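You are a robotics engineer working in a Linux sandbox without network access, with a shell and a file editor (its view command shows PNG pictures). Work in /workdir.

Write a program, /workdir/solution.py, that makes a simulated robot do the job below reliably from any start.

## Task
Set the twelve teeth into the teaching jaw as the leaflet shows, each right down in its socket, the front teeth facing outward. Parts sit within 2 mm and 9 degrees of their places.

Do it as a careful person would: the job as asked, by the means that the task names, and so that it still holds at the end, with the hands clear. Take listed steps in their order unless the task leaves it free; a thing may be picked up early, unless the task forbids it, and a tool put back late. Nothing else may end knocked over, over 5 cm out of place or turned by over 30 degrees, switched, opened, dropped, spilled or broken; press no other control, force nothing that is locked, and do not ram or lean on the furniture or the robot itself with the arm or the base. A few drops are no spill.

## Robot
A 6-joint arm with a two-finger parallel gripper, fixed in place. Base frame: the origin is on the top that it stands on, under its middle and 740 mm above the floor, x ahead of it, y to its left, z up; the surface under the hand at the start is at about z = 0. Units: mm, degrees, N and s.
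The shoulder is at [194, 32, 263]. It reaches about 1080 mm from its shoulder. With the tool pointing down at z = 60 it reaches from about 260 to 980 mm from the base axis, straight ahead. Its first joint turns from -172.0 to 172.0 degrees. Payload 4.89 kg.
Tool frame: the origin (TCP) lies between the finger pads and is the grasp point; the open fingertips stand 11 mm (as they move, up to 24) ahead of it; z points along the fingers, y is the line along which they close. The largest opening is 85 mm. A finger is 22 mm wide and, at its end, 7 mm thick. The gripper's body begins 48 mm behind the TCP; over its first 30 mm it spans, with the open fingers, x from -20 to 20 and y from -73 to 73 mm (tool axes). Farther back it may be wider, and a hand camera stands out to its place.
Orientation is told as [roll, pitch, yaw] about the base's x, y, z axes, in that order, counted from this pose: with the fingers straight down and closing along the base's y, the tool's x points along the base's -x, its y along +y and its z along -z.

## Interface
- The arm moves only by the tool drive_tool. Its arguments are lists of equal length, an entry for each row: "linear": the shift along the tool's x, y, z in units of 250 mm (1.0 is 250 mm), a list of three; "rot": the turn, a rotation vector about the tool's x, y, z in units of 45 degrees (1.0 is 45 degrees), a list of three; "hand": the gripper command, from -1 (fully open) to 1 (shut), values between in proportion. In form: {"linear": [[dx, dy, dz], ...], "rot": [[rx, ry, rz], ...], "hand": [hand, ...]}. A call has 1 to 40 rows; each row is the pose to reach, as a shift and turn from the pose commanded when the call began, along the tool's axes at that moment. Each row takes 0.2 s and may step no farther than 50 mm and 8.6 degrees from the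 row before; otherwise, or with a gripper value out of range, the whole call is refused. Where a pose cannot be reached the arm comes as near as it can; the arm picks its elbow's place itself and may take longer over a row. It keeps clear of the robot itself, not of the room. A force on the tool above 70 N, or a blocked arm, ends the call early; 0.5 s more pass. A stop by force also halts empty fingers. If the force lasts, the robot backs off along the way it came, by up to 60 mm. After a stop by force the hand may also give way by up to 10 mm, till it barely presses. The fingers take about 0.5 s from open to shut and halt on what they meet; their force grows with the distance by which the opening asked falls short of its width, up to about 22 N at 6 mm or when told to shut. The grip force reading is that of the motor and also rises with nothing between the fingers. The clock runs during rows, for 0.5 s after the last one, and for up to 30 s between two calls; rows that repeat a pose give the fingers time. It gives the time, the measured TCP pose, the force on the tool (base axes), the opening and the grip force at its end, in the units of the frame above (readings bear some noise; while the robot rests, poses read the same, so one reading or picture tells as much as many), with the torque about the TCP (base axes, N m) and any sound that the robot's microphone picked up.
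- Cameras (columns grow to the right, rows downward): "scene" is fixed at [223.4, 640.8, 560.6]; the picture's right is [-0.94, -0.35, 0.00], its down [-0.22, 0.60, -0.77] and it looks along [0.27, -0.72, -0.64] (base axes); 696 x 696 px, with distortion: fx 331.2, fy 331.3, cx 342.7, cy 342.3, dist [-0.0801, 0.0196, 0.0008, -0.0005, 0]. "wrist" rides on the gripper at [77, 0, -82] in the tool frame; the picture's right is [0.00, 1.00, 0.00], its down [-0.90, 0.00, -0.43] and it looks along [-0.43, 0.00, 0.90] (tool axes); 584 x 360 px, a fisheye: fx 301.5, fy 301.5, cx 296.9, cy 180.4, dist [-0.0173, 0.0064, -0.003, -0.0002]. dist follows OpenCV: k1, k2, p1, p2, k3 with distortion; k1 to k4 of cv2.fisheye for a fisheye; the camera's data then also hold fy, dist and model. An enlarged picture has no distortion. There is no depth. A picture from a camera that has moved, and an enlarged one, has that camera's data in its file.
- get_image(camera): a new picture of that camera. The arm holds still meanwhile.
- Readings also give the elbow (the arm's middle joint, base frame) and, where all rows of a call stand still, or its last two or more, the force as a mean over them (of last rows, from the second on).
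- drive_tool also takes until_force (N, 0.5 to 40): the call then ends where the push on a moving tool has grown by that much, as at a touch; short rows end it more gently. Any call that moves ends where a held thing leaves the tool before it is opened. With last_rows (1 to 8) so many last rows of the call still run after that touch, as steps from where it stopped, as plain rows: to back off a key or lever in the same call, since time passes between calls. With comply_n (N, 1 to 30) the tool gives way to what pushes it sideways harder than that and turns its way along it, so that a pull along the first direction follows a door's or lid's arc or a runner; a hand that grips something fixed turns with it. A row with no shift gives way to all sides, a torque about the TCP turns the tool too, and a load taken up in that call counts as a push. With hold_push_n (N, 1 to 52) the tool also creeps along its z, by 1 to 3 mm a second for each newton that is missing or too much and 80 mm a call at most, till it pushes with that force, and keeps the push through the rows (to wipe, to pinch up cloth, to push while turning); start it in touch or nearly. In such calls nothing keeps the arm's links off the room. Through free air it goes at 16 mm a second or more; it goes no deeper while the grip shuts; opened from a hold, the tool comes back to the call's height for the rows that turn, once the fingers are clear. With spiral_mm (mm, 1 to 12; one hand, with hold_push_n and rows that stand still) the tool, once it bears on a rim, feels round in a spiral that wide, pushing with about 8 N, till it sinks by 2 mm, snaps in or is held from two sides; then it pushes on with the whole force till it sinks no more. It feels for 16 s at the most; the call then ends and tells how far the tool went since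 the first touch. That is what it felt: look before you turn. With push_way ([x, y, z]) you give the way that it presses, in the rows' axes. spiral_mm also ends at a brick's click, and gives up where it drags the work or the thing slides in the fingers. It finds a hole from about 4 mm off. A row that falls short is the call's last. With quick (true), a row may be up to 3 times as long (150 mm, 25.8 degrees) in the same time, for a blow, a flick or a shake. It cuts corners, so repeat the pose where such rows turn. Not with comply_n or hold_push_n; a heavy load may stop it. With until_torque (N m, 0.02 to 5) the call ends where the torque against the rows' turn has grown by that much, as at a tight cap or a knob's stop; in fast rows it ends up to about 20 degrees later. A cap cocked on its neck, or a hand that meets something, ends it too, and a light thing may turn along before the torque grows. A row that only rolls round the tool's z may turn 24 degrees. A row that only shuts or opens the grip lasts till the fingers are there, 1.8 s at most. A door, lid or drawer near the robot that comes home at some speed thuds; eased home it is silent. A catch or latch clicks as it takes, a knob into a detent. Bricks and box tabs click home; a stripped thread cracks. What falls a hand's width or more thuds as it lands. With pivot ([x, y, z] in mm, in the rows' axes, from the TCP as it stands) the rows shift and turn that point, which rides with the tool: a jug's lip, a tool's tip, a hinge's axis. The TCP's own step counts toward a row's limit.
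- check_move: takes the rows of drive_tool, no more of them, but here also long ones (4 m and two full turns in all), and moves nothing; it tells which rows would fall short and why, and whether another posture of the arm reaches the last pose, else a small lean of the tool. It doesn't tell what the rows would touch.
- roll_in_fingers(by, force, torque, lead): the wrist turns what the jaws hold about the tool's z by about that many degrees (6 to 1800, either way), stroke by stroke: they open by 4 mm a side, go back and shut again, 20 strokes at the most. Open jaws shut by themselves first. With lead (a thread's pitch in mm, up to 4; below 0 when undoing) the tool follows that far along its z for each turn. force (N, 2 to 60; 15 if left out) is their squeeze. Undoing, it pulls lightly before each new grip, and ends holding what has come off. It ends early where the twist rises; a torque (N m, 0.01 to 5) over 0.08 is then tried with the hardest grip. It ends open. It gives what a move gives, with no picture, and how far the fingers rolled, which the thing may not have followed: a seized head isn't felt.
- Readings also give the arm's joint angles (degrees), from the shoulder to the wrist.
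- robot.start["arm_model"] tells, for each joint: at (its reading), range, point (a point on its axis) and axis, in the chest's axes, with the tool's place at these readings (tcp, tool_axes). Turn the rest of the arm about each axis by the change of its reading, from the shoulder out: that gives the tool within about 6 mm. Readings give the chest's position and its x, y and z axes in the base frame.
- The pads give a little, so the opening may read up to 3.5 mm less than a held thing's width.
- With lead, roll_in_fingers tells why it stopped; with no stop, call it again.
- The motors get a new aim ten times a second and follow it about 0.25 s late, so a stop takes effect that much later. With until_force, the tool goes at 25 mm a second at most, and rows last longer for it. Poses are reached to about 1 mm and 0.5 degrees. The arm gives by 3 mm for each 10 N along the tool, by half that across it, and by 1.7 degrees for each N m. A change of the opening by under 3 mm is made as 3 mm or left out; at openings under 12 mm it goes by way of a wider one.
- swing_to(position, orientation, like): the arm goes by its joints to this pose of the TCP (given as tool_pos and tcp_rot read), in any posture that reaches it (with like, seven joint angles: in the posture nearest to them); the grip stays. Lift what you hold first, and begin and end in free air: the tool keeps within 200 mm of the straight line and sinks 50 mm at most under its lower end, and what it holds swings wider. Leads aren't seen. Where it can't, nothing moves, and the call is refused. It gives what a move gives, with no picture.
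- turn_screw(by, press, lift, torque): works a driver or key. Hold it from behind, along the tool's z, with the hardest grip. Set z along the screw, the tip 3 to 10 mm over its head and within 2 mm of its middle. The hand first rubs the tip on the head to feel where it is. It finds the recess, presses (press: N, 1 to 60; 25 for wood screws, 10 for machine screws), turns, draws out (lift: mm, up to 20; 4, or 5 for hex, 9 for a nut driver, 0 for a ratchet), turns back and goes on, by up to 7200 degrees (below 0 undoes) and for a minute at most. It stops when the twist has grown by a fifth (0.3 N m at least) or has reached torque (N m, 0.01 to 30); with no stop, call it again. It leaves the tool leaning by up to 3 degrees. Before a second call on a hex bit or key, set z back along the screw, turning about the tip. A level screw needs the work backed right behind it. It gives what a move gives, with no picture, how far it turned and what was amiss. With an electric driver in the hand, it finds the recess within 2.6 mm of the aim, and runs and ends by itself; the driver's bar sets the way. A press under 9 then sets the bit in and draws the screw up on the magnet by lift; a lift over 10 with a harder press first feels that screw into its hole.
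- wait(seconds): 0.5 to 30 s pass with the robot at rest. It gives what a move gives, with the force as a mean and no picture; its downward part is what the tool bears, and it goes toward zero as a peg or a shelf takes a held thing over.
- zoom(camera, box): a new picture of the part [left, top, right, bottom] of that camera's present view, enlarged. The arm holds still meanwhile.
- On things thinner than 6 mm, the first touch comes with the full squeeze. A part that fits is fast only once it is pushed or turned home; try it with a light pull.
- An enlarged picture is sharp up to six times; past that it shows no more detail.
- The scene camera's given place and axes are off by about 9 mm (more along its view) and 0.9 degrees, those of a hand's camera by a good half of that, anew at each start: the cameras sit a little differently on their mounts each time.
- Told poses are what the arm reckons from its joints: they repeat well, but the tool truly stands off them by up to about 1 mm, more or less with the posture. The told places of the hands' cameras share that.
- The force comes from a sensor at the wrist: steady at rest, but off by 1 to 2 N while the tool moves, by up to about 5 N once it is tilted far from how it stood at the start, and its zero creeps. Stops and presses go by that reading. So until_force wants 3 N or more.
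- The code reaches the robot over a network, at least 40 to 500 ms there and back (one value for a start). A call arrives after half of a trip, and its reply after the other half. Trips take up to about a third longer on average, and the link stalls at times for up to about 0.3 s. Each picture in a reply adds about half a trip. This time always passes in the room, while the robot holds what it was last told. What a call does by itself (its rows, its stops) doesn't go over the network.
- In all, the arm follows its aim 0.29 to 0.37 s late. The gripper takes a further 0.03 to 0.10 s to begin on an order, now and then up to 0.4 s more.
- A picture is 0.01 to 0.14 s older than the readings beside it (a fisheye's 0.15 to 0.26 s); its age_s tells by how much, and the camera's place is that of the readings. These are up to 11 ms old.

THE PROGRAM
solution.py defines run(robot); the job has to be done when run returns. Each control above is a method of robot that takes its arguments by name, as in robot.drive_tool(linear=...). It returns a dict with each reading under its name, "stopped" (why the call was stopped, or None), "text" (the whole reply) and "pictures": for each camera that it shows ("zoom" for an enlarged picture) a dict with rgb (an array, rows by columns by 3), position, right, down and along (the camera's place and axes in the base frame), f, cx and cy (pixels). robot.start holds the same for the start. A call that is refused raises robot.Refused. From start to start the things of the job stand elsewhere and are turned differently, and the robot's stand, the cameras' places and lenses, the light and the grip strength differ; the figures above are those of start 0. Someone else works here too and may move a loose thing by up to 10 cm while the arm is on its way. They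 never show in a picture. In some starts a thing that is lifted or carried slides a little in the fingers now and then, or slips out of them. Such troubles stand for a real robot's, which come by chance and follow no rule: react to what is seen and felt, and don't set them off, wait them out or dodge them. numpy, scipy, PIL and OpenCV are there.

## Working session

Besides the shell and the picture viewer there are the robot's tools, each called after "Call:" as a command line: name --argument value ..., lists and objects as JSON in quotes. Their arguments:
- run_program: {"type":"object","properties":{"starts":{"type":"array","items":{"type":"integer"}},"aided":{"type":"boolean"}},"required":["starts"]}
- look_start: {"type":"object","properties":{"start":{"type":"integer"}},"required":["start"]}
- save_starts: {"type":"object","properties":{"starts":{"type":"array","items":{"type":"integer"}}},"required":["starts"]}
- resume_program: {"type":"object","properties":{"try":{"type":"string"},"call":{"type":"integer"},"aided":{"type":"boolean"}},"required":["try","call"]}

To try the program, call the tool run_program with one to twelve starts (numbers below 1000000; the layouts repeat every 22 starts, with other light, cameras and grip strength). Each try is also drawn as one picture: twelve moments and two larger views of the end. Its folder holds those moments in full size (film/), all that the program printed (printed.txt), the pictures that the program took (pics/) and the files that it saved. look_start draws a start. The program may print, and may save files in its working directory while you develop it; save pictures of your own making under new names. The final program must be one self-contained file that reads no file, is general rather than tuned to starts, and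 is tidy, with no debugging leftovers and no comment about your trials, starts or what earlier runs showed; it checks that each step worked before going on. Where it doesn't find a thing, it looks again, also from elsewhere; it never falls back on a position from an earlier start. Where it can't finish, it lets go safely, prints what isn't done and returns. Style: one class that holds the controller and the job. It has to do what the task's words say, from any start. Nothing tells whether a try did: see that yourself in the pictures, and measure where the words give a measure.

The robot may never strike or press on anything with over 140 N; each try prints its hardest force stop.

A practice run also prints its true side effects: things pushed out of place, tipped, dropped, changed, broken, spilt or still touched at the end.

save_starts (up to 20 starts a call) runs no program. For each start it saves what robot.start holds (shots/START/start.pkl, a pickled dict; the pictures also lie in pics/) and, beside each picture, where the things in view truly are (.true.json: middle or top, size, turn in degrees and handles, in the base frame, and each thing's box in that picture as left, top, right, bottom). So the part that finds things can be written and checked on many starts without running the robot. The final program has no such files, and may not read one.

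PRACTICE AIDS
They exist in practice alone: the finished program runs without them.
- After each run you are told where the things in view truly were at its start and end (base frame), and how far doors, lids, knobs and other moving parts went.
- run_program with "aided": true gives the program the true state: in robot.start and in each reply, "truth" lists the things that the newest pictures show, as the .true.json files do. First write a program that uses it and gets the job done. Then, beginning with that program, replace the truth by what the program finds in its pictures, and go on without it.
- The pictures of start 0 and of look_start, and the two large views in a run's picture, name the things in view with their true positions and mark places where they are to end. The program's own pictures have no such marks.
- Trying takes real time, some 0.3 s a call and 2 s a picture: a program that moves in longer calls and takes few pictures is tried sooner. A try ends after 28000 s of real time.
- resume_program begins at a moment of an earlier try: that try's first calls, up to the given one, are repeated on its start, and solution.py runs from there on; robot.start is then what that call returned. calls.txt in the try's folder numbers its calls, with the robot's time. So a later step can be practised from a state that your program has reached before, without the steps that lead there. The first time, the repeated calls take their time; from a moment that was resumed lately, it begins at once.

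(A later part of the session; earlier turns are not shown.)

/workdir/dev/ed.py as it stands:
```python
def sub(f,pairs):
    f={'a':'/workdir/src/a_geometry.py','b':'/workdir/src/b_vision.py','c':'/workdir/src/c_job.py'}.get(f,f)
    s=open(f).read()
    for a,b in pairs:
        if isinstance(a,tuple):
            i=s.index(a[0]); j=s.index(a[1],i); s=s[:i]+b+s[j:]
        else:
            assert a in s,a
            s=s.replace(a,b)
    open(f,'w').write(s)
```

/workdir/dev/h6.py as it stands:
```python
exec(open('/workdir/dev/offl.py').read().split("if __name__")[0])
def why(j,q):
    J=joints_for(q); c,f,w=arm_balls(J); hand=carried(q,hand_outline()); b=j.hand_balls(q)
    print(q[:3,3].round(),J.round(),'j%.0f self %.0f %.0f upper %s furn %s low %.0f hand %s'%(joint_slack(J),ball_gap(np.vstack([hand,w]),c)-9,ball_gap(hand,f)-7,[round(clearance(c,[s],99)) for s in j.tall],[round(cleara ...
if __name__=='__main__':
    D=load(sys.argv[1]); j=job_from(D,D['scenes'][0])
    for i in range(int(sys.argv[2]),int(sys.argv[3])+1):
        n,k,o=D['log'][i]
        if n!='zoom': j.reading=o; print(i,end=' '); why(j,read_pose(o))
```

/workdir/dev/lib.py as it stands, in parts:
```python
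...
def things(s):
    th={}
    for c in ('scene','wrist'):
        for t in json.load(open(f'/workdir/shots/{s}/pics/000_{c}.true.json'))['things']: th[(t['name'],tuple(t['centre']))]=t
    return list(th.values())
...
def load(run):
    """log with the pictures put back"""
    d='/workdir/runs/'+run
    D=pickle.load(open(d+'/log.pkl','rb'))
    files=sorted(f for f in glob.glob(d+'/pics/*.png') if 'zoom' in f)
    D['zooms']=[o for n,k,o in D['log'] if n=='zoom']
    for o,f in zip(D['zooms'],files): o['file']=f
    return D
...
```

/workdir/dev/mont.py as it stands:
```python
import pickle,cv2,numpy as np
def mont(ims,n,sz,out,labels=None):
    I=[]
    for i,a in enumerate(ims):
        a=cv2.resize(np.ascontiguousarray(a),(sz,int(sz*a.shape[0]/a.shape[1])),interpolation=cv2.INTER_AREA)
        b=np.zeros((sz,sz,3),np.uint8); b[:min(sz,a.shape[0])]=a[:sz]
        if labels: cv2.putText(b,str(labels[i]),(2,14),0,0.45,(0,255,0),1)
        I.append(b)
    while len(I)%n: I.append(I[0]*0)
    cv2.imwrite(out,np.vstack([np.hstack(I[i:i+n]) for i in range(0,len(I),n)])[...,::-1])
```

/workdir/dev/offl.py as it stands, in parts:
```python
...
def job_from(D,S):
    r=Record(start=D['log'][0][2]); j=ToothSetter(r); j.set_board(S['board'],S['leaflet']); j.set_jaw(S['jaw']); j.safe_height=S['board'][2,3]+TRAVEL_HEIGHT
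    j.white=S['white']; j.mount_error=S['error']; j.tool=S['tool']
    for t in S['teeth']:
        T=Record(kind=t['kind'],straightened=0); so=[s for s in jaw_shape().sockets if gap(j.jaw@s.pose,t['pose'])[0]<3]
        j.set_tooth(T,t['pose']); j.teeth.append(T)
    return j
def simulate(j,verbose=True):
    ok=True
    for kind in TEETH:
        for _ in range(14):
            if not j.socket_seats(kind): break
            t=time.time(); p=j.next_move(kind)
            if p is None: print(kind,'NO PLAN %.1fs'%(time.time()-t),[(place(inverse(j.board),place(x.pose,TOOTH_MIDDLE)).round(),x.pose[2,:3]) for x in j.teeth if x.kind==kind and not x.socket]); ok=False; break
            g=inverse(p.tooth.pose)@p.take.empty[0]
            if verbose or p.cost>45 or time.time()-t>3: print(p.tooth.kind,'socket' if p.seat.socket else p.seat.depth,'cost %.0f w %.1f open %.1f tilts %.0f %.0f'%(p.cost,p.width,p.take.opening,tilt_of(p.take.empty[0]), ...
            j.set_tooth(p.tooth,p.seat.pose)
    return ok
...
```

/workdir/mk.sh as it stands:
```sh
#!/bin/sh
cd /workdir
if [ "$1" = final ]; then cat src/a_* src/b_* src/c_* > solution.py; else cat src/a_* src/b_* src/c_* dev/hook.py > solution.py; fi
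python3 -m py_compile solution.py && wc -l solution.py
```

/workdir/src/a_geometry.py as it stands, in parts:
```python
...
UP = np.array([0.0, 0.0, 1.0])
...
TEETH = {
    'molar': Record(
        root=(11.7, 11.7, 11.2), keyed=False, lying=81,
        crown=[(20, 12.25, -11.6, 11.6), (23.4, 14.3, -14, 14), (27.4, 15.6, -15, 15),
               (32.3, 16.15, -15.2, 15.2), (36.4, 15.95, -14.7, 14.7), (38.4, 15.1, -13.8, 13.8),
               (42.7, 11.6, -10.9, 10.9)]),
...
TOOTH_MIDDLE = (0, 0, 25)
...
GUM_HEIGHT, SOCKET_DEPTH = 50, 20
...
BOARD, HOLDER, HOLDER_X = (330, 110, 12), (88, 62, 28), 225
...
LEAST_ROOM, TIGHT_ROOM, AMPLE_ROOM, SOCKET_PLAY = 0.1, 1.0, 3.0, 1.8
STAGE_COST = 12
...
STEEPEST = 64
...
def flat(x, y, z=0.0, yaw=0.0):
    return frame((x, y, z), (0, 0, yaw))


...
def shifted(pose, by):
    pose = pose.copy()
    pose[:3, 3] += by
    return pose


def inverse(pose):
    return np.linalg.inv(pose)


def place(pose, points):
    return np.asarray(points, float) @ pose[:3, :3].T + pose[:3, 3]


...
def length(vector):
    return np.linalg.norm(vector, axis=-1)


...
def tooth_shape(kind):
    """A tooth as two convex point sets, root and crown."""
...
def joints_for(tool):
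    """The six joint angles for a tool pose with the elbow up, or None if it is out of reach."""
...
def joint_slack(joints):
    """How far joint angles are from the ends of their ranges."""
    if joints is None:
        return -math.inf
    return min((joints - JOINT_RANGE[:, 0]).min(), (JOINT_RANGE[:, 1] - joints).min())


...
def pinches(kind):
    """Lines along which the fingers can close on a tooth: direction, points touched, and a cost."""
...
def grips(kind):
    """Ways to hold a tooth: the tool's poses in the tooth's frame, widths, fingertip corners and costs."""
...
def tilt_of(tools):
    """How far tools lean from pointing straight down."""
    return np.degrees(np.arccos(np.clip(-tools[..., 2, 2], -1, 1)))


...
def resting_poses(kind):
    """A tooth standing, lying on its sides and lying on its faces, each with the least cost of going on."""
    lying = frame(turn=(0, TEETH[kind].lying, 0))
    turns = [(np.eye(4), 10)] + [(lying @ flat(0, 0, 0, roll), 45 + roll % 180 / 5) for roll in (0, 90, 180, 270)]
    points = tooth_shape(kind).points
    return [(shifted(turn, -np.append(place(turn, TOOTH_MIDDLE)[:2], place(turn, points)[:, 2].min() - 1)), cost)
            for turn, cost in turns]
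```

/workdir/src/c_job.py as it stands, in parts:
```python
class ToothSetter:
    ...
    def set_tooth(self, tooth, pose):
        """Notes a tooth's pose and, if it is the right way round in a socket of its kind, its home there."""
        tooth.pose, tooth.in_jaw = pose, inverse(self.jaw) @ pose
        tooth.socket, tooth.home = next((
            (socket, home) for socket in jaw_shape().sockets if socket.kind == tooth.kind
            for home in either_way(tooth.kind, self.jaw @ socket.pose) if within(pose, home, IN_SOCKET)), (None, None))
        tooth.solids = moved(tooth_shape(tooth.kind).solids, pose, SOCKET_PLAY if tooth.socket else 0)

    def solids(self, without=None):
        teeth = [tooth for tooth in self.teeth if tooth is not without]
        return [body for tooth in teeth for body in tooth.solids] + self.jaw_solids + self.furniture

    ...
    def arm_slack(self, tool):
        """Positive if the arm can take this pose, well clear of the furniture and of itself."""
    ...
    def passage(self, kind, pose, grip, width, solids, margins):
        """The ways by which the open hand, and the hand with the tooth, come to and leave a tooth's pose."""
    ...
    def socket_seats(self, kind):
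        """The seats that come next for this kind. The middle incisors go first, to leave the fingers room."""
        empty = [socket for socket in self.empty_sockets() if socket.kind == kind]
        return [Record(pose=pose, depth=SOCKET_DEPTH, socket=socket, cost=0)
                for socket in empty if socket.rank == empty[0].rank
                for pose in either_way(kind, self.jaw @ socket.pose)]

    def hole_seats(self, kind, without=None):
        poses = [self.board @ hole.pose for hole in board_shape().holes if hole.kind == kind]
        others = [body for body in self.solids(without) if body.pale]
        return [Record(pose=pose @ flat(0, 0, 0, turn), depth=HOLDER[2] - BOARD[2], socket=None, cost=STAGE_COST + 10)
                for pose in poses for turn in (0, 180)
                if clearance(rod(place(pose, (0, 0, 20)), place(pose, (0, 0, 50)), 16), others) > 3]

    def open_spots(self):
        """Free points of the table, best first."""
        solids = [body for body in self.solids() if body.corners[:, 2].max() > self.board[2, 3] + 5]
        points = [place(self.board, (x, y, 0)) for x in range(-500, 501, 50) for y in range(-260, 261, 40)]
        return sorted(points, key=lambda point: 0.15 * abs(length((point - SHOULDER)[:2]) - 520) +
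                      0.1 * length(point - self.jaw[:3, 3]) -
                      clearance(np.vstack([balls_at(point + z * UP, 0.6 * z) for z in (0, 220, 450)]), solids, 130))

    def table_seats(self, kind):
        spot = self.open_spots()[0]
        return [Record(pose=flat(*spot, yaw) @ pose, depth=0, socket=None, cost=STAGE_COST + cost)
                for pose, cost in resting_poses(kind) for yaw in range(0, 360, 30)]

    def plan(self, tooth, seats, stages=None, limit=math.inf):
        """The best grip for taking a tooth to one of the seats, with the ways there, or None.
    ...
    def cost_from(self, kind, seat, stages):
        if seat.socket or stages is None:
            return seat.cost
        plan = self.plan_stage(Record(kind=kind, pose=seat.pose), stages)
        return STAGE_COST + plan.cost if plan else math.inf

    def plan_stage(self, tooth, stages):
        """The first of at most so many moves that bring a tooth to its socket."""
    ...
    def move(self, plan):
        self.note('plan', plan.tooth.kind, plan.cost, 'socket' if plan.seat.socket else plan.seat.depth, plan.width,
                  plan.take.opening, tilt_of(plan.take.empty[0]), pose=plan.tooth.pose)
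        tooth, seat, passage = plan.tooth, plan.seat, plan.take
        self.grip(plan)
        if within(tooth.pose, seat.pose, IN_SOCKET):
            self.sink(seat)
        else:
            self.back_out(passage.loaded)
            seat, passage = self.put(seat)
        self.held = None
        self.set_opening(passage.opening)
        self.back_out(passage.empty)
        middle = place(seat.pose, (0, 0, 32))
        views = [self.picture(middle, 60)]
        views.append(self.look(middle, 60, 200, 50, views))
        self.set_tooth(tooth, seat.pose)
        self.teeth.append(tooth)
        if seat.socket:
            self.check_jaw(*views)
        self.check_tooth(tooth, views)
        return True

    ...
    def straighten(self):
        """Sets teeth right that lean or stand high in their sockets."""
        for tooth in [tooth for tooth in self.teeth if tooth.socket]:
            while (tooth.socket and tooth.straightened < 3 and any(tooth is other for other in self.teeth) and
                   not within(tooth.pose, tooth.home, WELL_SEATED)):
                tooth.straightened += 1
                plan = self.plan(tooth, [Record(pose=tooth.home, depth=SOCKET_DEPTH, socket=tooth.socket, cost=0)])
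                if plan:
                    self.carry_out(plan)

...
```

View /workdir/m1.png

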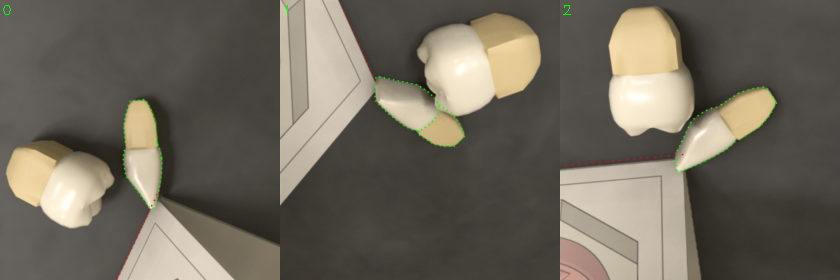

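```bash
cd /workdir && python3 - <<'E'
exec(open('/workdir/dev/offl.py').read().split("if __name__")[0])
D=load('023_start6'); j=job_from(D,D['state'])
near=lambda x,y: min(j.teeth,key=lambda t:length(place(t.pose,TOOTH_MIDDLE)[:2]-(x,y)))
t=near(400,-200)
t0=time.time();p=j.plan_stage(t,3); print(p and p.cost,time.time()-t0)
print(place(inverse(j.board),j.open_spots()[0]), j.open_spots()[0])
p=j.plan(t,j.table_seats('incisor')); print(p and (p.cost,p.seat.pose,p.seat.cost))
print([ (round(j.cost_from('incisor',s,1),0)) for s in j.hole_seats('incisor')])
print([ (round(j.cost_from('incisor',s,2),0)) for s in j.table_seats('incisor')[::3]])
E
```

```text
None 1.256176233291626
[ 250. -260.    0.] [  10.71 -840.1    -0.24]
(np.float64(125.14952479942353), array([[  -0.1 ,   -0.  ,    1.  ,  -14.18],
       [   0.  ,   -1.  ,    0.  , -840.1 ],
       [   1.  ,    0.  ,    0.1 ,    5.38],
       [   0.  ,    0.  ,    0.  ,    1.  ]]), 57.0)
[np.float64(32.0), np.float64(32.0), np.float64(32.0), np.float64(32.0), np.float64(32.0), np.float64(32.0), np.float64(32.0), np.float64(32.0)]
[np.float64(32.0), np.float64(32.0), np.float64(32.0), np.float64(32.0), inf, inf, inf, inf, np.float64(84.0), np.float64(89.0), np.float64(84.0), inf, inf, inf, inf, inf, np.float64(91.0), np.float64(91.0), np.float64(91.0), inf]
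```

```bash
cd /workdir && python3 - <<'E'
exec(open('/workdir/dev/h6.py').read().split("\nif __name__")[0])
D=load('023_start6'); j=job_from(D,D['state'])
kind='incisor'; o=grips(kind)
seats=j.table_seats(kind)
print([ (round(j.cost_from(kind,s,2),0)) for s in seats[12:24]+seats[36:48]])
s=seats[13]; print(s.pose, place(s.pose,tooth_shape(kind).points)[:,2].min())
T=s.pose@o.poses
u=np.flatnonzero((tilt_of(T)<STEEPEST)&(place(s.pose,o.tips)[...,2].min(1)-j.board[2,3]>LEAST_ROOM)); print(len(u))
for seat in j.socket_seats(kind)+j.hole_seats(kind):
    st=tilt_of(seat.pose@o.poses[u]); ab=place(seat.pose,o.tips[u])[...,2].min(1)-seat.pose[2,3]-seat.depth
    f=u[(st<STEEPEST)&(ab>LEAST_ROOM)]
    print(seat.depth,len(f),sum(joint_slack(joints_for(seat.pose@o.poses[a]))>6 for a in f),sum(j.arm_slack(seat.pose@o.poses[a])>0 for a in f), sum(bool(j.passage(kind,seat.pose,o.poses[a],o.widths[a],j.solids(),(6,))) for a in f), sum(bool(j.passage(kind,s.pose,o.poses[a],o.widths[a],j.solids(),(13,8,5))) for a in f))
for a in f: print(o.widths[a].round(1),o.costs[a].round(),tilt_of(T[a]).round(),o.poses[a][:3,1],place(o.poses[a],(0,0,24)),(place(s.pose,o.tips[a])[:,2].min()).round(1))
E
```

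```text
[inf, inf, inf, inf, inf, inf, inf, inf, inf, inf, inf, inf, inf, inf, inf, inf, inf, inf, inf, inf, inf, inf, inf, inf]
[[   0.08   -0.5     0.86  -10.84]
 [   0.05    0.87    0.5  -852.54]
 [  -1.      0.      0.1     5.38]
 [   0.      0.      0.      1.  ]] 0.7596270398613685
328
20 0 0 0 0 0
20 0 0 0 0 0
16 0 0 0 0 0
16 0 0 0 0 0
16 0 0 0 0 0
16 0 0 0 0 0
16 0 0 0 0 0
16 0 0 0 0 0
16 0 0 0 0 0
16 0 0 0 0 0
```

```bash
cd /workdir && python3 - <<'E'
exec(open('/workdir/dev/lib.py').read())
for kind in TEETH:
    o=grips(kind)
    for (P,c),name in zip(resting_poses(kind)[1:],('side','face','side','face')):
        for lift in (0,-1):
            Q=shifted(P,lift*UP)
            T=Q@o.poses; a=place(Q,o.tips)[...,2].min(1); st=tilt_of(o.poses); b=o.tips[...,2].min(1)
            m=(tilt_of(T)<STEEPEST)&(st<STEEPEST)
            v=np.where(m,np.minimum(a,b-16),-99); i=v.argmax()
            print(kind,name,lift,'hole',(m&(a>.1)&(b>16.1)).sum(),'socket',(m&(a>.1)&(b>20.1)).sum(),'best',v[i].round(1),a[i].round(1),b[i].round(1),tilt_of(T[i]).round(),st[i].round(),o.widths[i].round(1),o.poses[i][:3,1])
    print([(p.axis.round(2),p.ends.round(1)[:,2],round(p.width,1)) for p in pinches(kind)][:7:6])
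for r in ('017_start3','018_start12','018_start17','018_start6'):
    D=pickle.load(open('runs/%s/log.pkl'%r,'rb'))
    for n in D['notes']:
        if n['w'][0]=='plan' and n['w'][1]=='incisor' and n['pose'][2,2]<.9: print(r,n['text'],n['pose'][2])
E
```

```text
molar side 0 hole 276 socket 142 best 8.5 8.5 24.7 21.0 60.0 30.4 [0. 1. 0.]
molar side -1 hole 228 socket 122 best 7.5 7.5 24.7 21.0 60.0 30.4 [0. 1. 0.]
molar face 0 hole 356 socket 212 best 8.8 10.0 24.8 61.0 20.0 32.3 [-1.  0.  0.]
molar face -1 hole 294 socket 180 best 8.8 9.0 24.8 61.0 20.0 32.3 [-1.  0.  0.]
molar side 0 hole 276 socket 142 best 8.5 8.5 24.7 21.0 60.0 30.4 [0. 1. 0.]
molar side -1 hole 228 socket 122 best 7.5 7.5 24.7 21.0 60.0 30.4 [0. 1. 0.]
molar face 0 hole 356 socket 212 best 8.8 10.0 24.8 61.0 20.0 32.3 [-1.  0.  0.]
molar face -1 hole 294 socket 180 best 8.8 9.0 24.8 61.0 20.0 32.3 [-1.  0.  0.]
[(array([0., 1., 0.]), array([31.4, 31.4]), np.float64(30.4)), (array([-1.,  0.,  0.]), array([33., 33.]), np.float64(32.3))]
premolar side 0 hole 120 socket 66 best 6.0 6.0 23.8 61.0 20.0 23.2 [0. 1. 0.]
premolar side -1 hole 88 socket 50 best 5.0 5.0 23.8 61.0 20.0 23.2 [0. 1. 0.]
premolar face 0 hole 238 socket 162 best 8.4 8.4 25.8 61.0 20.0 20.4 [-1.  0.  0.]
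premolar face -1 hole 188 socket 130 best 7.4 7.4 25.8 61.0 20.0 20.4 [-1.  0.  0.]
premolar side 0 hole 120 socket 66 best 6.0 6.0 23.8 61.0 20.0 23.2 [0. 1. 0.]
premolar side -1 hole 88 socket 50 best 5.0 5.0 23.8 61.0 20.0 23.2 [0. 1. 0.]
premolar face 0 hole 238 socket 162 best 8.4 8.4 25.8 61.0 20.0 20.4 [-1.  0.  0.]
premolar face -1 hole 188 socket 130 best 7.4 7.4 25.8 61.0 20.0 20.4 [-1.  0.  0.]
[(array([0., 1., 0.]), array([32.8, 32.8]), np.float64(23.2)), (array([-1.,  0.,  0.]), array([34.8, 34.8]), np.float64(20.4))]
canine side 0 hole 36 socket 6 best 3.3 3.4 19.3 62.0 20.0 21.2 [0. 1. 0.]
canine side -1 hole 22 socket 2 best 2.7 4.1 18.7 62.0 20.0 21.2 [0. 1. 0.]
canine face 0 hole 234 socket 180 best 7.8 7.8 27.3 62.0 20.0 19.8 [-1.  0.  0.]
canine face -1 hole 184 socket 140 best 6.8 6.8 27.3 62.0 20.0 19.8 [-1.  0.  0.]
canine side 0 hole 36 socket 6 best 3.3 3.4 19.3 62.0 20.0 21.2 [0. 1. 0.]
canine side -1 hole 22 socket 2 best 2.7 4.1 18.7 62.0 20.0 21.2 [0. 1. 0.]
canine face 0 hole 228 socket 168 best 8.1 8.1 27.3 62.0 20.0 19.8 [-1.  0.  0.]
canine face -1 hole 172 socket 124 best 7.1 7.1 27.3 62.0 20.0 19.8 [-1.  0.  0.]
[(array([0., 1., 0.]), array([27.6, 27.7]), np.float64(21.2)), (array([-1.,  0.,  0.]), array([36.3, 36.3]), np.float64(19.8))]
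incisor side 0 hole 0 socket 0 best 0.0 0.0 17.3 25.0 60.0 17.1 [0. 1. 0.]
incisor side -1 hole 0 socket 0 best 0.0 0.5 16.0 54.0 30.0 17.1 [0. 1. 0.]
incisor face 0 hole 62 socket 62 best 4.6 4.6 25.4 25.0 60.0 16.6 [-1.  0.  0.]
incisor face -1 hole 44 socket 44 best 3.6 3.6 25.4 25.0 60.0 16.6 [-1.  0.  0.]
incisor side 0 hole 0 socket 0 best 0.0 0.0 17.3 25.0 60.0 17.1 [0. 1. 0.]
incisor side -1 hole 0 socket 0 best 0.0 0.5 16.0 54.0 30.0 17.1 [0. 1. 0.]
incisor face 0 hole 160 socket 160 best 8.7 8.7 25.4 25.0 60.0 16.6 [-1.  0.  0.]
incisor face -1 hole 136 socket 136 best 7.7 7.7 25.4 25.0 60.0 16.6 [-1.  0.  0.]
[(array([0., 1., 0.]), array([26.6, 26.7]), np.float64(17.1)), (array([-0.5 , -0.87,  0.  ]), array([27.3, 28.4]), np.float64(17.7))]
018_start17 plan incisor 74.30 socket 16.60 29.60 45.15 [ 0.04 -1.    0.09  6.39]
```

```bash
cd /workdir && python3 - <<'E'
exec(open('/workdir/dev/lib.py').read())
for s in range(22):
    th=things(s)
    print(s,len([t for t in th if 'model' in t['name']]),[(t['name'][6:9],t['centre'][2],t.get('tilt')) for t in th if 'model' in t['name'] and t.get('tilt',0)>10])
E
```

```text
0 12 [('can', 9.0, 81), ('pre', 8.0, 81)]
1 12 [('mol', 17.0, 87)]
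2 12 [('inc', 6.0, 83)]
3 12 [('can', 9.0, 81), ('pre', 8.0, 80), ('mol', 13.0, 82)]
4 12 [('inc', 6.0, 85), ('mol', 13.0, 82)]
5 12 [('inc', 6.0, 85), ('inc', 9.0, 94)]
6 12 [('inc', 6.0, 85), ('can', 18.0, 58), ('pre', 8.0, 80), ('mol', 14.0, 79), ('mol', 14.0, 79)]
7 12 [('pre', 10.0, 83), ('mol', 13.0, 82)]
8 12 [('pre', 8.0, 80)]
9 12 [('can', 11.0, 94)]
10 12 [('can', 9.0, 83), ('pre', 8.0, 81), ('mol', 13.0, 82)]
11 12 [('can', 9.0, 81), ('mol', 13.0, 82)]
12 12 [('can', 13.0, 113), ('pre', 10.0, 81)]
13 12 [('inc', 9.0, 94), ('pre', 14.0, 104)]
14 12 [('mol', 22.0, 179)]
15 12 []
16 12 [('inc', 6.0, 85)]
17 12 [('inc', 8.0, 85), ('pre', 8.0, 80), ('pre', 10.0, 83)]
18 12 [('can', 9.0, 83), ('pre', 8.0, 81), ('mol', 14.0, 79)]
19 12 [('inc', 6.0, 85)]
20 12 [('can', 10.0, 83), ('mol', 13.0, 82)]
21 12 [('mol', 14.0, 79), ('mol', 14.0, 79)]
```

```bash
cd /workdir && python3 - <<'E'
exec(open('dev/ed.py').read())
sub('c', [('Record(pose=pose, depth=SOCKET_DEPTH, socket=socket, cost=0)','seat_at(pose, SOCKET_DEPTH, socket=socket)'),
('Record(pose=tooth.home, depth=SOCKET_DEPTH, socket=tooth.socket, cost=0)','seat_at(tooth.home, SOCKET_DEPTH, socket=tooth.socket)'),
('Record(pose=flat(*spot, yaw) @ pose, depth=0, socket=None, cost=STAGE_COST + cost)','seat_at(flat(*spot, yaw) @ pose, 0, STAGE_COST + cost, 1)'),
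('''        return [Record(pose=pose @ flat(0, 0, 0, turn), depth=HOLDER[2] - BOARD[2], socket=None, cost=STAGE_COST + 10)
                for pose in poses for turn in (0, 180)
''','''        return [seat_at(pose @ flat(0, 0, 0, turn), HOLDER[2] - BOARD[2], STAGE_COST + 10 + short, short)
                for pose in poses for turn in (0, 180) for short in (0, 5)
'''),
('Record(kind=kind, pose=seat.pose), stages)','Record(kind=kind, pose=shifted(seat.pose, -seat.short * UP)), stages)'),
('        self.set_tooth(tooth, seat.pose)\n','        self.set_tooth(tooth, shifted(seat.pose, -seat.short * UP))\n')])
sub('a',[("place(turn, points)[:, 2].min() - 1)), cost)\n            for turn, cost in turns]\n",'''place(turn, points)[:, 2].min())), cost)
            for turn, cost in turns]


def seat_at(pose, depth, cost=0, short=0, socket=None):
    """A place to set a tooth, so deep in a hole. It is let go `short` of the floor, and slides the rest."""
    return Record(pose=shifted(pose, short * UP), depth=max(0, depth - short), cost=cost, short=short, socket=socket)
''')])
sub('dev/offl.py',[('j.set_tooth(p.tooth,p.seat.pose)','j.set_tooth(p.tooth,shifted(p.seat.pose,-p.seat.short*UP))')])
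sub('dev/sum.py',[("16:'H',","16:'H',11:'h',")])
E
python3 - <<'E'
exec(open('/workdir/dev/offl.py').read().split("if __name__")[0])
D=load('023_start6'); j=job_from(D,D['state'])
near=lambda x,y: min(j.teeth,key=lambda t:length(place(t.pose,TOOTH_MIDDLE)[:2]-(x,y)))
t=near(400,-200)
for _ in range(3):
    t0=time.time();p=j.plan_stage(t,3); g=inverse(p.tooth.pose)@p.take.empty[0]
    print(p.seat.depth,'cost %.0f w %.1f open %.1f tilts %.0f %.0f'%(p.cost,p.width,p.take.opening,tilt_of(p.take.empty[0]),tilt_of(p.seat.pose@g)),'y',g[:3,1],'pinch in tool',place(inverse(g),(0,0,26.6))-(0,0,24),p.take.cost,time.time()-t0)
    j.set_tooth(p.tooth,shifted(p.seat.pose,-p.seat.short*UP))
E
./mk.sh
```

```text
0 cost 170 w 13.6 open 26.6 tilts 5 6 y [-0. -1.  0.] pinch in tool [-18.45   0.    -2.93] 9.163094991992644 6.523015975952148
11 cost 90 w 17.1 open 30.1 tilts 54 30 y [ 0. -1. -0.] pinch in tool [-6.98  0.04 -2.96] 4.237718497331864 0.6175956726074219
20 cost 20 w 17.1 open 30.1 tilts 0 0 y [ 0. -1. -0.] pinch in tool [ 0.    0.04 -4.46] 0.0 0.3348102569580078
1777 solution.py
```

Call:
run_program --starts '[24,27,28]' --aided true

```text
start 24: the program ran to its end; ended at 1133 s after 402 calls; force stops 0; side effects: none; picture: runs/024_start24/film.png
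truly, at the start (base frame, mm): teaching jaw middle [577.0, -262.0, 43.0], turned 165.0 degrees; model incisor middle [834.0, -385.0, 6.0], turned 44.0 degrees; model incisor middle [647.0, -102.0, 36.0], turned -1.0 degrees; model incisor middle [937.0, -136.0, 24.0], turned 113.0 degrees; model incisor middle [737.0, -82.0, 36.0], turned -3.0 degrees; model canine middle [242.0, -315.0, 27.0], turned 94.0 degrees; model canine middle [659.0, -63.0, 27.0], turned 90.0 degrees; model premolar middle [275.0, -370.0, 22.0], turned -166.0 degrees; model premolar middle [850.0, -97.0, 34.0], turned 130.0 degrees; model premolar middle [213.0, -265.0, 22.0], turned 53.0 degrees; model premolar middle [378.0, -307.0, 34.0], turned 33.0 degrees; model molar middle [801.0, -49.0, 22.0], turned 160.0 degrees; model molar middle [334.0, -110.0, 22.0], turned 90.0 degrees
truly, at the end (base frame, mm): teaching jaw middle [577.0, -263.0, 43.0], turned 165.0 degrees; model incisor middle [617.0, -217.0, 54.0], turned 122.0 degrees; model incisor middle [603.0, -203.0, 54.0], turned 152.0 degrees; model incisor middle [585.0, -198.0, 54.0], turned 178.0 degrees; model incisor middle [566.0, -203.0, 54.0], turned -152.0 degrees; model canine middle [549.0, -216.0, 57.0], turned -136.0 degrees; model canine middle [625.0, -236.0, 57.0], turned 108.0 degrees; model premolar middle [519.0, -252.0, 52.0], turned -124.0 degrees; model premolar middle [633.0, -282.0, 52.0], turned -85.0 degrees; model premolar middle [630.0, -258.0, 52.0], turned 99.0 degrees; model premolar middle [534.0, -233.0, 52.0], turned -129.0 degrees; model molar middle [504.0, -276.0, 52.0], turned -121.0 degrees; model molar middle [634.0, -311.0, 52.0], turned 91.0 degrees; tooth board middle [570.0,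 -208.0, 14.0], turned -173.0 degrees; leaflet middle [604.0, -500.0, 133.0], turned -173.0 degrees
cpu 69 seated 12

start 27: the program ran to its end; ended at 1402 s after 523 calls; force stops 0; side effects: none; picture: runs/024_start27/film.png
truly, at the start (base frame, mm): teaching jaw middle [348.0, -449.0, 43.0], turned -80.0 degrees; model incisor middle [180.0, -315.0, 6.0], turned 157.0 degrees; model incisor middle [308.0, -57.0, 9.0], turned -51.0 degrees; model incisor middle [419.0, -301.0, 36.0], turned 78.0 degrees; model incisor middle [392.0, -93.0, 24.0], turned -108.0 degrees; model canine middle [490.0, -722.0, 39.0], turned 20.0 degrees; model canine middle [241.0, -565.0, 27.0], turned -58.0 degrees; model premolar middle [487.0, -790.0, 22.0], turned 23.0 degrees; model premolar middle [340.0, -120.0, 34.0], turned -140.0 degrees; model premolar middle [520.0, -655.0, 22.0], turned -45.0 degrees; model premolar middle [485.0, -478.0, 22.0], turned -48.0 degrees; model molar middle [449.0, -222.0, 22.0], turned -10.0 degrees; model molar middle [466.0, -625.0, 34.0], turned -53.0 degrees; tooth board middle [351.0, -448.0, 14.0], turned -80.0 degrees
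truly, at the end (base frame, mm): teaching jaw middle [348.0, -449.0, 43.0], turned -80.0 degrees; model incisor middle [290.0, -431.0, 54.0], turned -123.0 degrees; model incisor middle [299.0, -484.0, 54.0], turned -37.0 degrees; model incisor middle [283.0, -450.0, 54.0], turned -93.0 degrees; model incisor middle [287.0, -469.0, 54.0], turned -66.0 degrees; model canine middle [318.0, -494.0, 57.0], turned -22.0 degrees; model canine middle [304.0, -416.0, 57.0], turned -139.0 degrees; model premolar middle [343.0, -390.0, 52.0], turned 29.0 degrees; model premolar middle [323.0, -402.0, 52.0], turned -147.0 degrees; model premolar middle [340.0, -501.0, 52.0], turned 166.0 degrees; model premolar middle [363.0, -506.0, 52.0], turned 171.0 degrees; model molar middle [392.0, -510.0, 52.0], turned -6.0 degrees; model molar middle [369.0, -377.0, 52.0], turned 26.0 degrees; tooth board middle [351.0, -448.0, 14.0], turned -80.0 degrees; leaflet middle [632.0, -364.0, 133.0], turned -80.0 degrees
cpu 114 seated 12

start 28: the program ran to its end; ended at 1934 s after 660 calls; force stops 0; side effects: none; picture: runs/024_start28/film.png
truly, at the start (base frame, mm): teaching jaw middle [146.0, -569.0, 43.0], turned 2.0 degrees; model incisor middle [140.0, -361.0, 36.0], turned -156.0 degrees; model incisor middle [365.0, -543.0, 24.0], turned 7.0 degrees; model incisor middle [412.0, -255.0, 6.0], turned 121.0 degrees; model incisor middle [120.0, -323.0, 36.0], turned 162.0 degrees; model canine middle [378.0, -833.0, 39.0], turned -41.0 degrees; model canine middle [358.0, -495.0, 18.0], turned -178.0 degrees; model premolar middle [388.0, -354.0, 22.0], turned -13.0 degrees; model premolar middle [244.0, -222.0, 8.0], turned 28.0 degrees;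 model premolar middle [159.0, -712.0, 34.0], turned 71.0 degrees; model premolar middle [347.0, -745.0, 34.0], turned 70.0 degrees; model molar middle [374.0, -228.0, 14.0], turned -178.0 degrees; model molar middle [461.0, -653.0, 14.0], turned 66.0 degrees; tooth board middle [247.0, -568.0, 14.0], turned -85.0 degrees
truly, at the end (base frame, mm): teaching jaw middle [146.0, -570.0, 43.0], turned 2.0 degrees; model incisor middle [121.0, -625.0, 54.0], turned -42.0 degrees; model incisor middle [138.0, -634.0, 54.0], turned -11.0 degrees; model incisor middle [174.0, -624.0, 54.0], turned 45.0 degrees; model incisor middle [157.0, -634.0, 54.0], turned 15.0 degrees; model canine middle [187.0, -606.0, 57.0], turned 60.0 degrees; model canine middle [108.0, -609.0, 57.0], turned -57.0 degrees; model premolar middle [205.0, -564.0, 52.0], turned -108.0 degrees; model premolar middle [97.0, -588.0, 52.0], turned 116.0 degrees; model premolar middle [197.0, -586.0, 52.0], turned 68.0 degrees; model premolar middle [87.0, -567.0, 52.0], turned 112.0 degrees; model molar middle [78.0, -540.0, 52.0], turned -72.0 degrees; model molar middle [213.0, -535.0, 52.0], turned 76.0 degrees; tooth board middle [247.0, -568.0, 14.0], turned -85.0 degrees; leaflet middle [536.0, -412.0, 133.0], turned -83.0 degrees
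Trouble: the arm stopped on its way: stopped in row 6: the held thing left the tool; the commanded pose is now
cpu 122 seated 12
```

```bash
cd /workdir && python3 dev/sum.py 024
```

```text
== 024_start24 calls 403 found 12 plans m12 m12 p10 p10 p10 p10 c20 c16 iT141 i20 i20 i22 i23
   216 held 0.79 0.92 76.00 (0.06 0.68 0.10) (-1.03 -0.03 0.61)
   346 held 0.70 0.86 81.00 (-0.22 -0.51 -0.87) (0.40 -0.56 0.47)
   own: 12 seated, worst 0.8 mm 1.8 deg; truth worst 1.1 mm tilt 0 yaw 2 jaw z 50.0
== 024_start27 calls 524 found 15 plans m12 m12 m12 p10 p10 p10 p10 c16 c16 i20 i21 ih103 i24 iT147 iT119 i24
   165 jaw 0.45 146.00 (-0.38 -0.22 0.00) -0.08
   165 check 0.83 (0.90 0.73) (0.78 -0.19 0.98) (-0.09 -0.05 0.18)
   218 jaw 0.53 177.00 (-0.28 -0.01 0.00) -0.06
   228 held 0.70 0.87 80.00 (0.10 0.75 -0.17) (-0.73 -0.12 0.17)
   333 jaw 0.70 182.00 (1.04 0.04 0.00) -0.09
   466 held 0.65 0.80 84.00 (0.09 0.23 -0.29) (-0.70 0.76 5.70)
   474 check 0.85 (0.87 0.84) (0.15 -0.33 0.39) (-0.16 -1.67 -5.60)
   own: 12 seated, worst 0.9 mm 1.7 deg; truth worst 1.3 mm tilt 0 yaw 1 jaw z 50.9
== 024_start28 calls 661 found 21 plans mT74 m58 m44 p10 p10 p10 pT125 p53 p56 c16 ch61 c18 i20 i20 i22 iT240 ih96 i22
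   237 jaw 0.94 102.00 (-0.32 1.23 0.00) -0.10
   258 held 0.77 0.91 75.00 (0.69 -0.53 -1.62) (-0.48 -0.22 0.49)
   295 held 0.44 0.79 91.00 (-0.06 -1.06 -0.15) (2.68 -0.26 -0.70)
   336 held 0.76 0.91 84.00 (-0.13 -0.12 -0.18) (0.89 3.03 1.39)
   355 PRINT Trouble: the arm stopped on its way: stopped in row 6: the held thing left the tool; the commanded pose is now the measured one.
   467 held 0.52 0.69 90.00 (-1.86 -0.18 -0.52) (0.24 1.74 1.78)
   515 check 0.88 (0.91 0.85) (2.39 0.10 1.12) (-1.08 7.90 -3.40)
   580 held 0.71 0.84 80.00 (0.79 -0.83 -1.55) (0.45 -0.16 0.33)
   601 held 0.67 0.87 92.00 (-0.21 -0.02 0.92) (-1.06 1.55 -0.35)
   own: 12 seated, worst 0.7 mm 1.7 deg; truth worst 1.4 mm tilt 0 yaw 1 jaw z 49.9
```

Call:
run_program --starts '[44,45,47,51,52,58]' --aided true

```text
start 44: the program ran to its end; ended at 1172 s after 413 calls; force stops 0; side effects: none; picture: runs/025_start44/film.png
truly, at the start (base frame, mm): teaching jaw middle [587.0, -146.0, 43.0], turned -166.0 degrees; model incisor middle [751.0, -189.0, 36.0], turned -64.0 degrees; model incisor middle [939.0, -183.0, 24.0], turned 95.0 degrees; model incisor middle [904.0, 49.0, 24.0], turned -58.0 degrees; model incisor middle [938.0, -117.0, 24.0], turned -146.0 degrees; model canine middle [277.0, -133.0, 39.0], turned 179.0 degrees; model canine middle [441.0, -30.0, 9.0], turned 62.0 degrees; model premolar middle [575.0, 6.0, 22.0], turned 80.0 degrees; model premolar middle [799.0, -3.0, 34.0], turned 135.0 degrees; model premolar middle [366.0, -314.0, 34.0], turned -121.0 degrees; model premolar middle [171.0, -233.0, 8.0], turned 173.0 degrees; model molar middle [793.0, -230.0, 22.0], turned -177.0 degrees; model molar middle [448.0, -293.0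, 34.0], turned -29.0 degrees; tooth board middle [588.0, -149.0, 14.0], turned -166.0 degrees
truly, at the end (base frame, mm): teaching jaw middle [587.0, -146.0, 43.0], turned -166.0 degrees; model incisor middle [548.0, -99.0, 54.0], turned -122.0 degrees; model incisor middle [581.0, -81.0, 54.0], turned -178.0 degrees; model incisor middle [562.0, -86.0, 54.0], turned -152.0 degrees; model incisor middle [599.0, -87.0, 54.0], turned 151.0 degrees; model canine middle [616.0, -99.0, 57.0], turned 135.0 degrees; model canine middle [539.0, -119.0, 57.0], turned -108.0 degrees; model premolar middle [531.0, -165.0, 52.0], turned -95.0 degrees; model premolar middle [534.0, -141.0, 52.0], turned -99.0 degrees; model premolar middle [645.0, -135.0, 52.0], turned 123.0 degrees; model premolar middle [632.0, -117.0, 52.0], turned 129.0 degrees; model molar middle [530.0, -194.0, 52.0], turned -91.0 degrees; model molar middle [661.0, -161.0, 52.0], turned 120.0 degrees; tooth board middle [588.0, -149.0, 14.0], turned -166.0 degrees; leaflet middle [699.0, -396.0, 133.0], turned -164.0 degrees
cpu 35 seated 12

start 45: the program ran to its end; ended at 2609 s after 966 calls; force stops 4, the hardest at 87 N; side effects: none; picture: runs/025_start45/film.png
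truly, at the start (base frame, mm): teaching jaw middle [427.0, -299.0, 43.0], turned 171.0 degrees; model incisor middle [804.0, -435.0, 24.0], turned -107.0 degrees; model incisor middle [697.0, -430.0, 36.0], turned 146.0 degrees; model incisor middle [744.0, -266.0, 36.0], turned -74.0 degrees; model incisor middle [644.0, -209.0, 24.0], turned -70.0 degrees; model canine middle [81.0, -292.0, 27.0], turned -122.0 degrees; model canine middle [338.0, -414.0, 27.0], turned 3.0 degrees; model premolar middle [200.0, -180.0, 34.0], turned 23.0 degrees; model premolar middle [831.0, -332.0, 22.0], turned -100.0 degrees; model premolar middle [142.0, -370.0, 34.0], turned 104.0 degrees; model premolar middle [255.0, -199.0, 34.0], turned -151.0 degrees; model molar middle [561.0, -150.0, 22.0], turned -11.0 degrees; model molar middle [238.0, -407.0, 17.0], turned -36.0 degrees; leaflet middle [421.0, -559.0, 133.0], turned 169.0 degrees; tooth board middle [426.0, -302.0, 14.0], turned 171.0 degrees
truly, at the end (base frame, mm): teaching jaw middle [427.0, -299.0, 43.0], turned 171.0 degrees; model incisor middle [461.0, -249.0, 54.0], turned 129.0 degrees; model incisor middle [445.0, -237.0, 54.0], turned 159.0 degrees; model incisor middle [426.0, -234.0, 54.0], turned -173.0 degrees; model incisor middle [408.0, -241.0, 54.0], turned -146.0 degrees; model canine middle [81.0, -292.0, 27.0], turned -122.0 degrees; model canine middle [393.0, -256.0, 57.0], turned -129.0 degrees; model premolar middle [484.0, -312.0, 52.0], turned 101.0 degrees; model premolar middle [380.0, -274.0, 52.0], turned 58.0 degrees; model premolar middle [367.0, -295.0, 52.0], turned 63.0 degrees; model premolar middle [479.0, -289.0, 52.0], turned 105.0 degrees; model molar middle [355.0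, -321.0, 52.0], turned 66.0 degrees; model molar middle [489.0, -341.0, 52.0], turned -82.0 degrees; tooth board middle [426.0, -302.0, 14.0], turned 171.0 degrees; leaflet middle [423.0, -550.0, 133.0], turned 172.0 degrees
Trouble: the arm stopped on its way: stopped in row 4: the force on the tool passed its limit at 87 N (the rea
Trouble: the arm stopped on its way: stopped in row 8: the force on the tool passed its limit at 70 N (the rea
Trouble: the arm stopped on its way: stopped in row 5: the force on the tool passed its limit at 70 N (the rea
Trouble: the arm stopped on its way: stopped in row 18: the force on the tool passed its limit at 70 N (the re
Not done, not right in their sockets: canine.
cpu 696 seated 11

start 47: the program ran to its end; ended at 154 s after 59 calls; force stops 0; side effects: none; picture: runs/025_start47/film.png
truly, at the start (base frame, mm): teaching jaw middle [204.0, -466.0, 43.0], turned -72.0 degrees; model incisor middle [168.0, -269.0, 36.0], turned -84.0 degrees; model incisor middle [401.0, -366.0, 24.0], turned 34.0 degrees; model incisor middle [352.0, -233.0, 36.0], turned 172.0 degrees; model incisor middle [337.0, -279.0, 36.0], turned 0.0 degrees; model canine middle [407.0, -705.0, 9.0], turned -72.0 degrees; model canine middle [322.0, -834.0, 27.0], turned -44.0 degrees; model premolar middle [371.0, -419.0, 34.0], turned -177.0 degrees; model premolar middle [172.0, -231.0, 34.0], turned -80.0 degrees; model premolar middle [404.0, -539.0, 22.0], turned -133.0 degrees; model premolar middle [138.0, -665.0, 8.0], turned -106.0 degrees; model molar middle [169.0, -88.0, 13.0], turned 34.0 degrees; model molar middle [395.0, -767.0, 22.0], turned 0.0 degrees; tooth board middle [263.0, -459.0, 14.0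], turned -89.0 degrees
truly, at the end (base frame, mm): teaching jaw middle [204.0, -466.0, 43.0], turned -72.0 degrees; model incisor middle [168.0, -269.0, 36.0], turned -84.0 degrees; model incisor middle [401.0, -366.0, 24.0], turned 34.0 degrees; model incisor middle [352.0, -233.0, 36.0], turned 172.0 degrees; model incisor middle [337.0, -279.0, 36.0], turned 0.0 degrees; model canine middle [407.0, -705.0, 9.0], turned -72.0 degrees; model canine middle [322.0, -834.0, 27.0], turned -44.0 degrees; model premolar middle [371.0, -419.0, 34.0], turned -177.0 degrees; model premolar middle [172.0, -231.0, 34.0], turned -80.0 degrees; model premolar middle [404.0, -539.0, 22.0], turned -133.0 degrees; model premolar middle [138.0, -665.0, 8.0], turned -106.0 degrees; model molar middle [169.0, -88.0, 13.0], turned 34.0 degrees; model molar middle [395.0, -767.0, 22.0], turned 0.0 degrees; leaflet middle [544.0, -543.0, 133.0], turned -91.0 degrees; tooth board middle [263.0, -459.0, 14.0], turned -89.0 degrees
ine 603, in tooth_outline
    from_above = place(inverse(pose), view.camera[:3, 3])[2] > 2 * SOCKET_DEPTH
                       ~~~~~~~^^^^^^
  File "solution.py", line 119, in inverse
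    return np.linalg.inv(pose)
           ~~~~~~~~~~~~~^^^^^^
    ainv = _umath_linalg.inv(a, signature=signature)
    raise LinAlgError("Singular matrix")
numpy.linalg.LinAlgError: Singular matrix

cpu 5 seated 0

start 51: the program ran to its end; ended at 1152 s after 453 calls; force stops 0; side effects: none; picture: runs/025_start51/film.png
truly, at the start (base frame, mm): teaching jaw middle [522.0, -238.0, 43.0], turned -18.0 degrees; model incisor middle [599.0, -389.0, 36.0], turned 177.0 degrees; model incisor middle [690.0, -161.0, 24.0], turned -128.0 degrees; model incisor middle [829.0, -242.0, 36.0], turned -152.0 degrees; model incisor middle [708.0, -243.0, 36.0], turned -86.0 degrees; model canine middle [156.0, -351.0, 27.0], turned 124.0 degrees; model canine middle [216.0, -390.0, 39.0], turned 124.0 degrees; model premolar middle [421.0, -420.0, 34.0], turned 42.0 degrees; model premolar middle [627.0, -468.0, 10.0], turned 93.0 degrees; model premolar middle [313.0, -189.0, 22.0], turned -42.0 degrees; model premolar middle [470.0, -393.0, 34.0], turned 29.0 degrees; model molar middle [876.0, -342.0, 13.0], turned 92.0 degrees; model molar middle [359.0, -423.0, 34.0], turned -168.0 degrees
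truly, at the end (base frame, mm): teaching jaw middle [522.0, -238.0, 43.0], turned -18.0 degrees; model incisor middle [511.0, -302.0, 54.0], turned -5.0 degrees; model incisor middle [479.0, -281.0, 54.0], turned -62.0 degrees; model incisor middle [493.0, -296.0, 54.0], turned -31.0 degrees; model incisor middle [530.0, -298.0, 54.0], turned 25.0 degrees; model canine middle [473.0, -261.0, 57.0], turned -77.0 degrees; model canine middle [548.0, -287.0, 57.0], turned 40.0 degrees; model premolar middle [564.0, -271.0, 52.0], turned 48.0 degrees; model premolar middle [469.0, -239.0, 52.0], turned 96.0 degrees; model premolar middle [467.0, -216.0, 52.0], turned 91.0 degrees; model premolar middle [578.0, -252.0, 52.0], turned 52.0 degrees; model molar middle [468.0, -186.0, 52.0], turned -92.0 degrees; model molar middle [596.0, -229.0, 52.0], turned -124.0 degrees; tooth board middle [519.0, -324.0, 14.0], turned 177.0 degrees; leaflet middle [503.0, -578.0, 133.0], turned 178.0 degrees
cpu 104 seated 12

start 52: the program ran to its end; ended at 1054 s after 419 calls; force stops 0; side effects: none; picture: runs/025_start52/film.png
truly, at the start (base frame, mm): teaching jaw middle [493.0, 95.0, 43.0], turned -19.0 degrees; model incisor middle [199.0, 107.0, 36.0], turned 97.0 degrees; model incisor middle [602.0, 265.0, 24.0], turned 56.0 degrees; model incisor middle [236.0, 310.0, 36.0], turned 36.0 degrees; model incisor middle [329.0, 52.0, 24.0], turned -98.0 degrees; model canine middle [749.0, 220.0, 27.0], turned -123.0 degrees; model canine middle [885.0, 161.0, 27.0], turned 22.0 degrees; model premolar middle [657.0, 258.0, 8.0], turned -24.0 degrees; model premolar middle [317.0, 288.0, 34.0], turned -4.0 degrees; model premolar middle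 [704.0, 25.0, 34.0], turned -81.0 degrees; model premolar middle [767.0, -34.0, 22.0], turned -16.0 degrees; model molar middle [254.0, 104.0, 34.0], turned -99.0 degrees; model molar middle [858.0, 116.0, 22.0], turned 28.0 degrees; tooth board middle [508.0, 148.0, 14.0], turned -11.0 degrees; leaflet middle [498.0, 427.0, 133.0], turned -15.0 degrees
truly, at the end (base frame, mm): teaching jaw middle [493.0, 95.0, 43.0], turned -19.0 degrees; model incisor middle [500.0, 35.0, 54.0], turned 24.0 degrees; model incisor middle [462.0, 38.0, 54.0], turned -32.0 degrees; model incisor middle [481.0, 31.0, 54.0], turned -6.0 degrees; model incisor middle [450.0, 52.0, 54.0], turned -62.0 degrees; model canine middle [442.0, 72.0, 57.0], turned -78.0 degrees; model canine middle [518.0, 46.0, 57.0], turned 39.0 degrees; model premolar middle [439.0, 94.0, 52.0], turned -86.0 degrees; model premolar middle [438.0, 118.0, 52.0], turned 90.0 degrees; model premolar middle [535.0, 62.0, 52.0], turned -133.0 degrees; model premolar middle [550.0, 80.0, 52.0], turned -129.0 degrees; model molar middle [568.0, 103.0, 52.0], turned -125.0 degrees; model molar middle [439.0, 147.0, 52.0], turned 87.0 degrees; tooth board middle [508.0, 148.0, 14.0], turned -11.0 degrees; leaflet middle [498.0, 427.0, 133.0], turned -15.0 degrees
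cpu 67 seated 12

start 58: the program ran to its end; ended at 1165 s after 439 calls; force stops 0; side effects: none; picture: runs/025_start58/film.png
truly, at the start (base frame, mm): teaching jaw middle [470.0, -355.0, 43.0], turned -166.0 degrees; model incisor middle [844.0, -293.0, 24.0], turned -84.0 degrees; model incisor middle [810.0, -431.0, 24.0], turned 56.0 degrees; model incisor middle [778.0, -241.0, 24.0], turned -115.0 degrees; model incisor middle [696.0, -255.0, 36.0], turned 111.0 degrees; model canine middle [250.0, -151.0, 27.0], turned -23.0 degrees; model canine middle [115.0, -357.0, 27.0], turned -5.0 degrees; model premolar middle [302.0, -328.0, 34.0], turned 171.0 degrees; model premolar middle [596.0, -205.0, 22.0], turned -56.0 degrees; model premolar middle [402.0, -186.0, 22.0], turned -103.0 degrees; model premolar middle [177.0, -377.0, 34.0], turned 71.0 degrees; model molar middle [741.0, -557.0, 22.0], turned -172.0 degrees; model molar middle [119.0, -281.0, 22.0], turned 121.0 degrees; leaflet middle [397.0, -607.0, 133.0], turned 172.0 degrees; tooth board middle [473.0, -319.0, 14.0], turned 171.0 degrees
truly, at the end (base frame, mm): teaching jaw middle [470.0, -355.0, 43.0], turned -166.0 degrees; model incisor middle [445.0, -295.0, 54.0], turned -152.0 degrees; model incisor middle [431.0, -309.0, 54.0], turned -122.0 degrees; model incisor middle [464.0, -290.0, 54.0], turned -179.0 degrees; model incisor middle [482.0, -295.0, 54.0], turned 151.0 degrees; model canine middle [499.0, -308.0, 57.0], turned 134.0 degrees; model canine middle [422.0, -328.0, 57.0], turned -107.0 degrees; model premolar middle [514.0, -325.0, 52.0], turned -52.0 degrees; model premolar middle [417.0, -350.0, 52.0], turned 81.0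 degrees; model premolar middle [528.0, -344.0, 52.0], turned -56.0 degrees; model premolar middle [414.0, -374.0, 52.0], turned 85.0 degrees; model molar middle [543.0, -369.0, 52.0], turned 120.0 degrees; model molar middle [412.0, -403.0, 52.0], turned -92.0 degrees; tooth board middle [473.0, -319.0, 14.0], turned 171.0 degrees; leaflet middle [397.0, -607.0, 133.0], turned 172.0 degrees
Trouble: there is no free way for the arm.
cpu 56 seated 12
```

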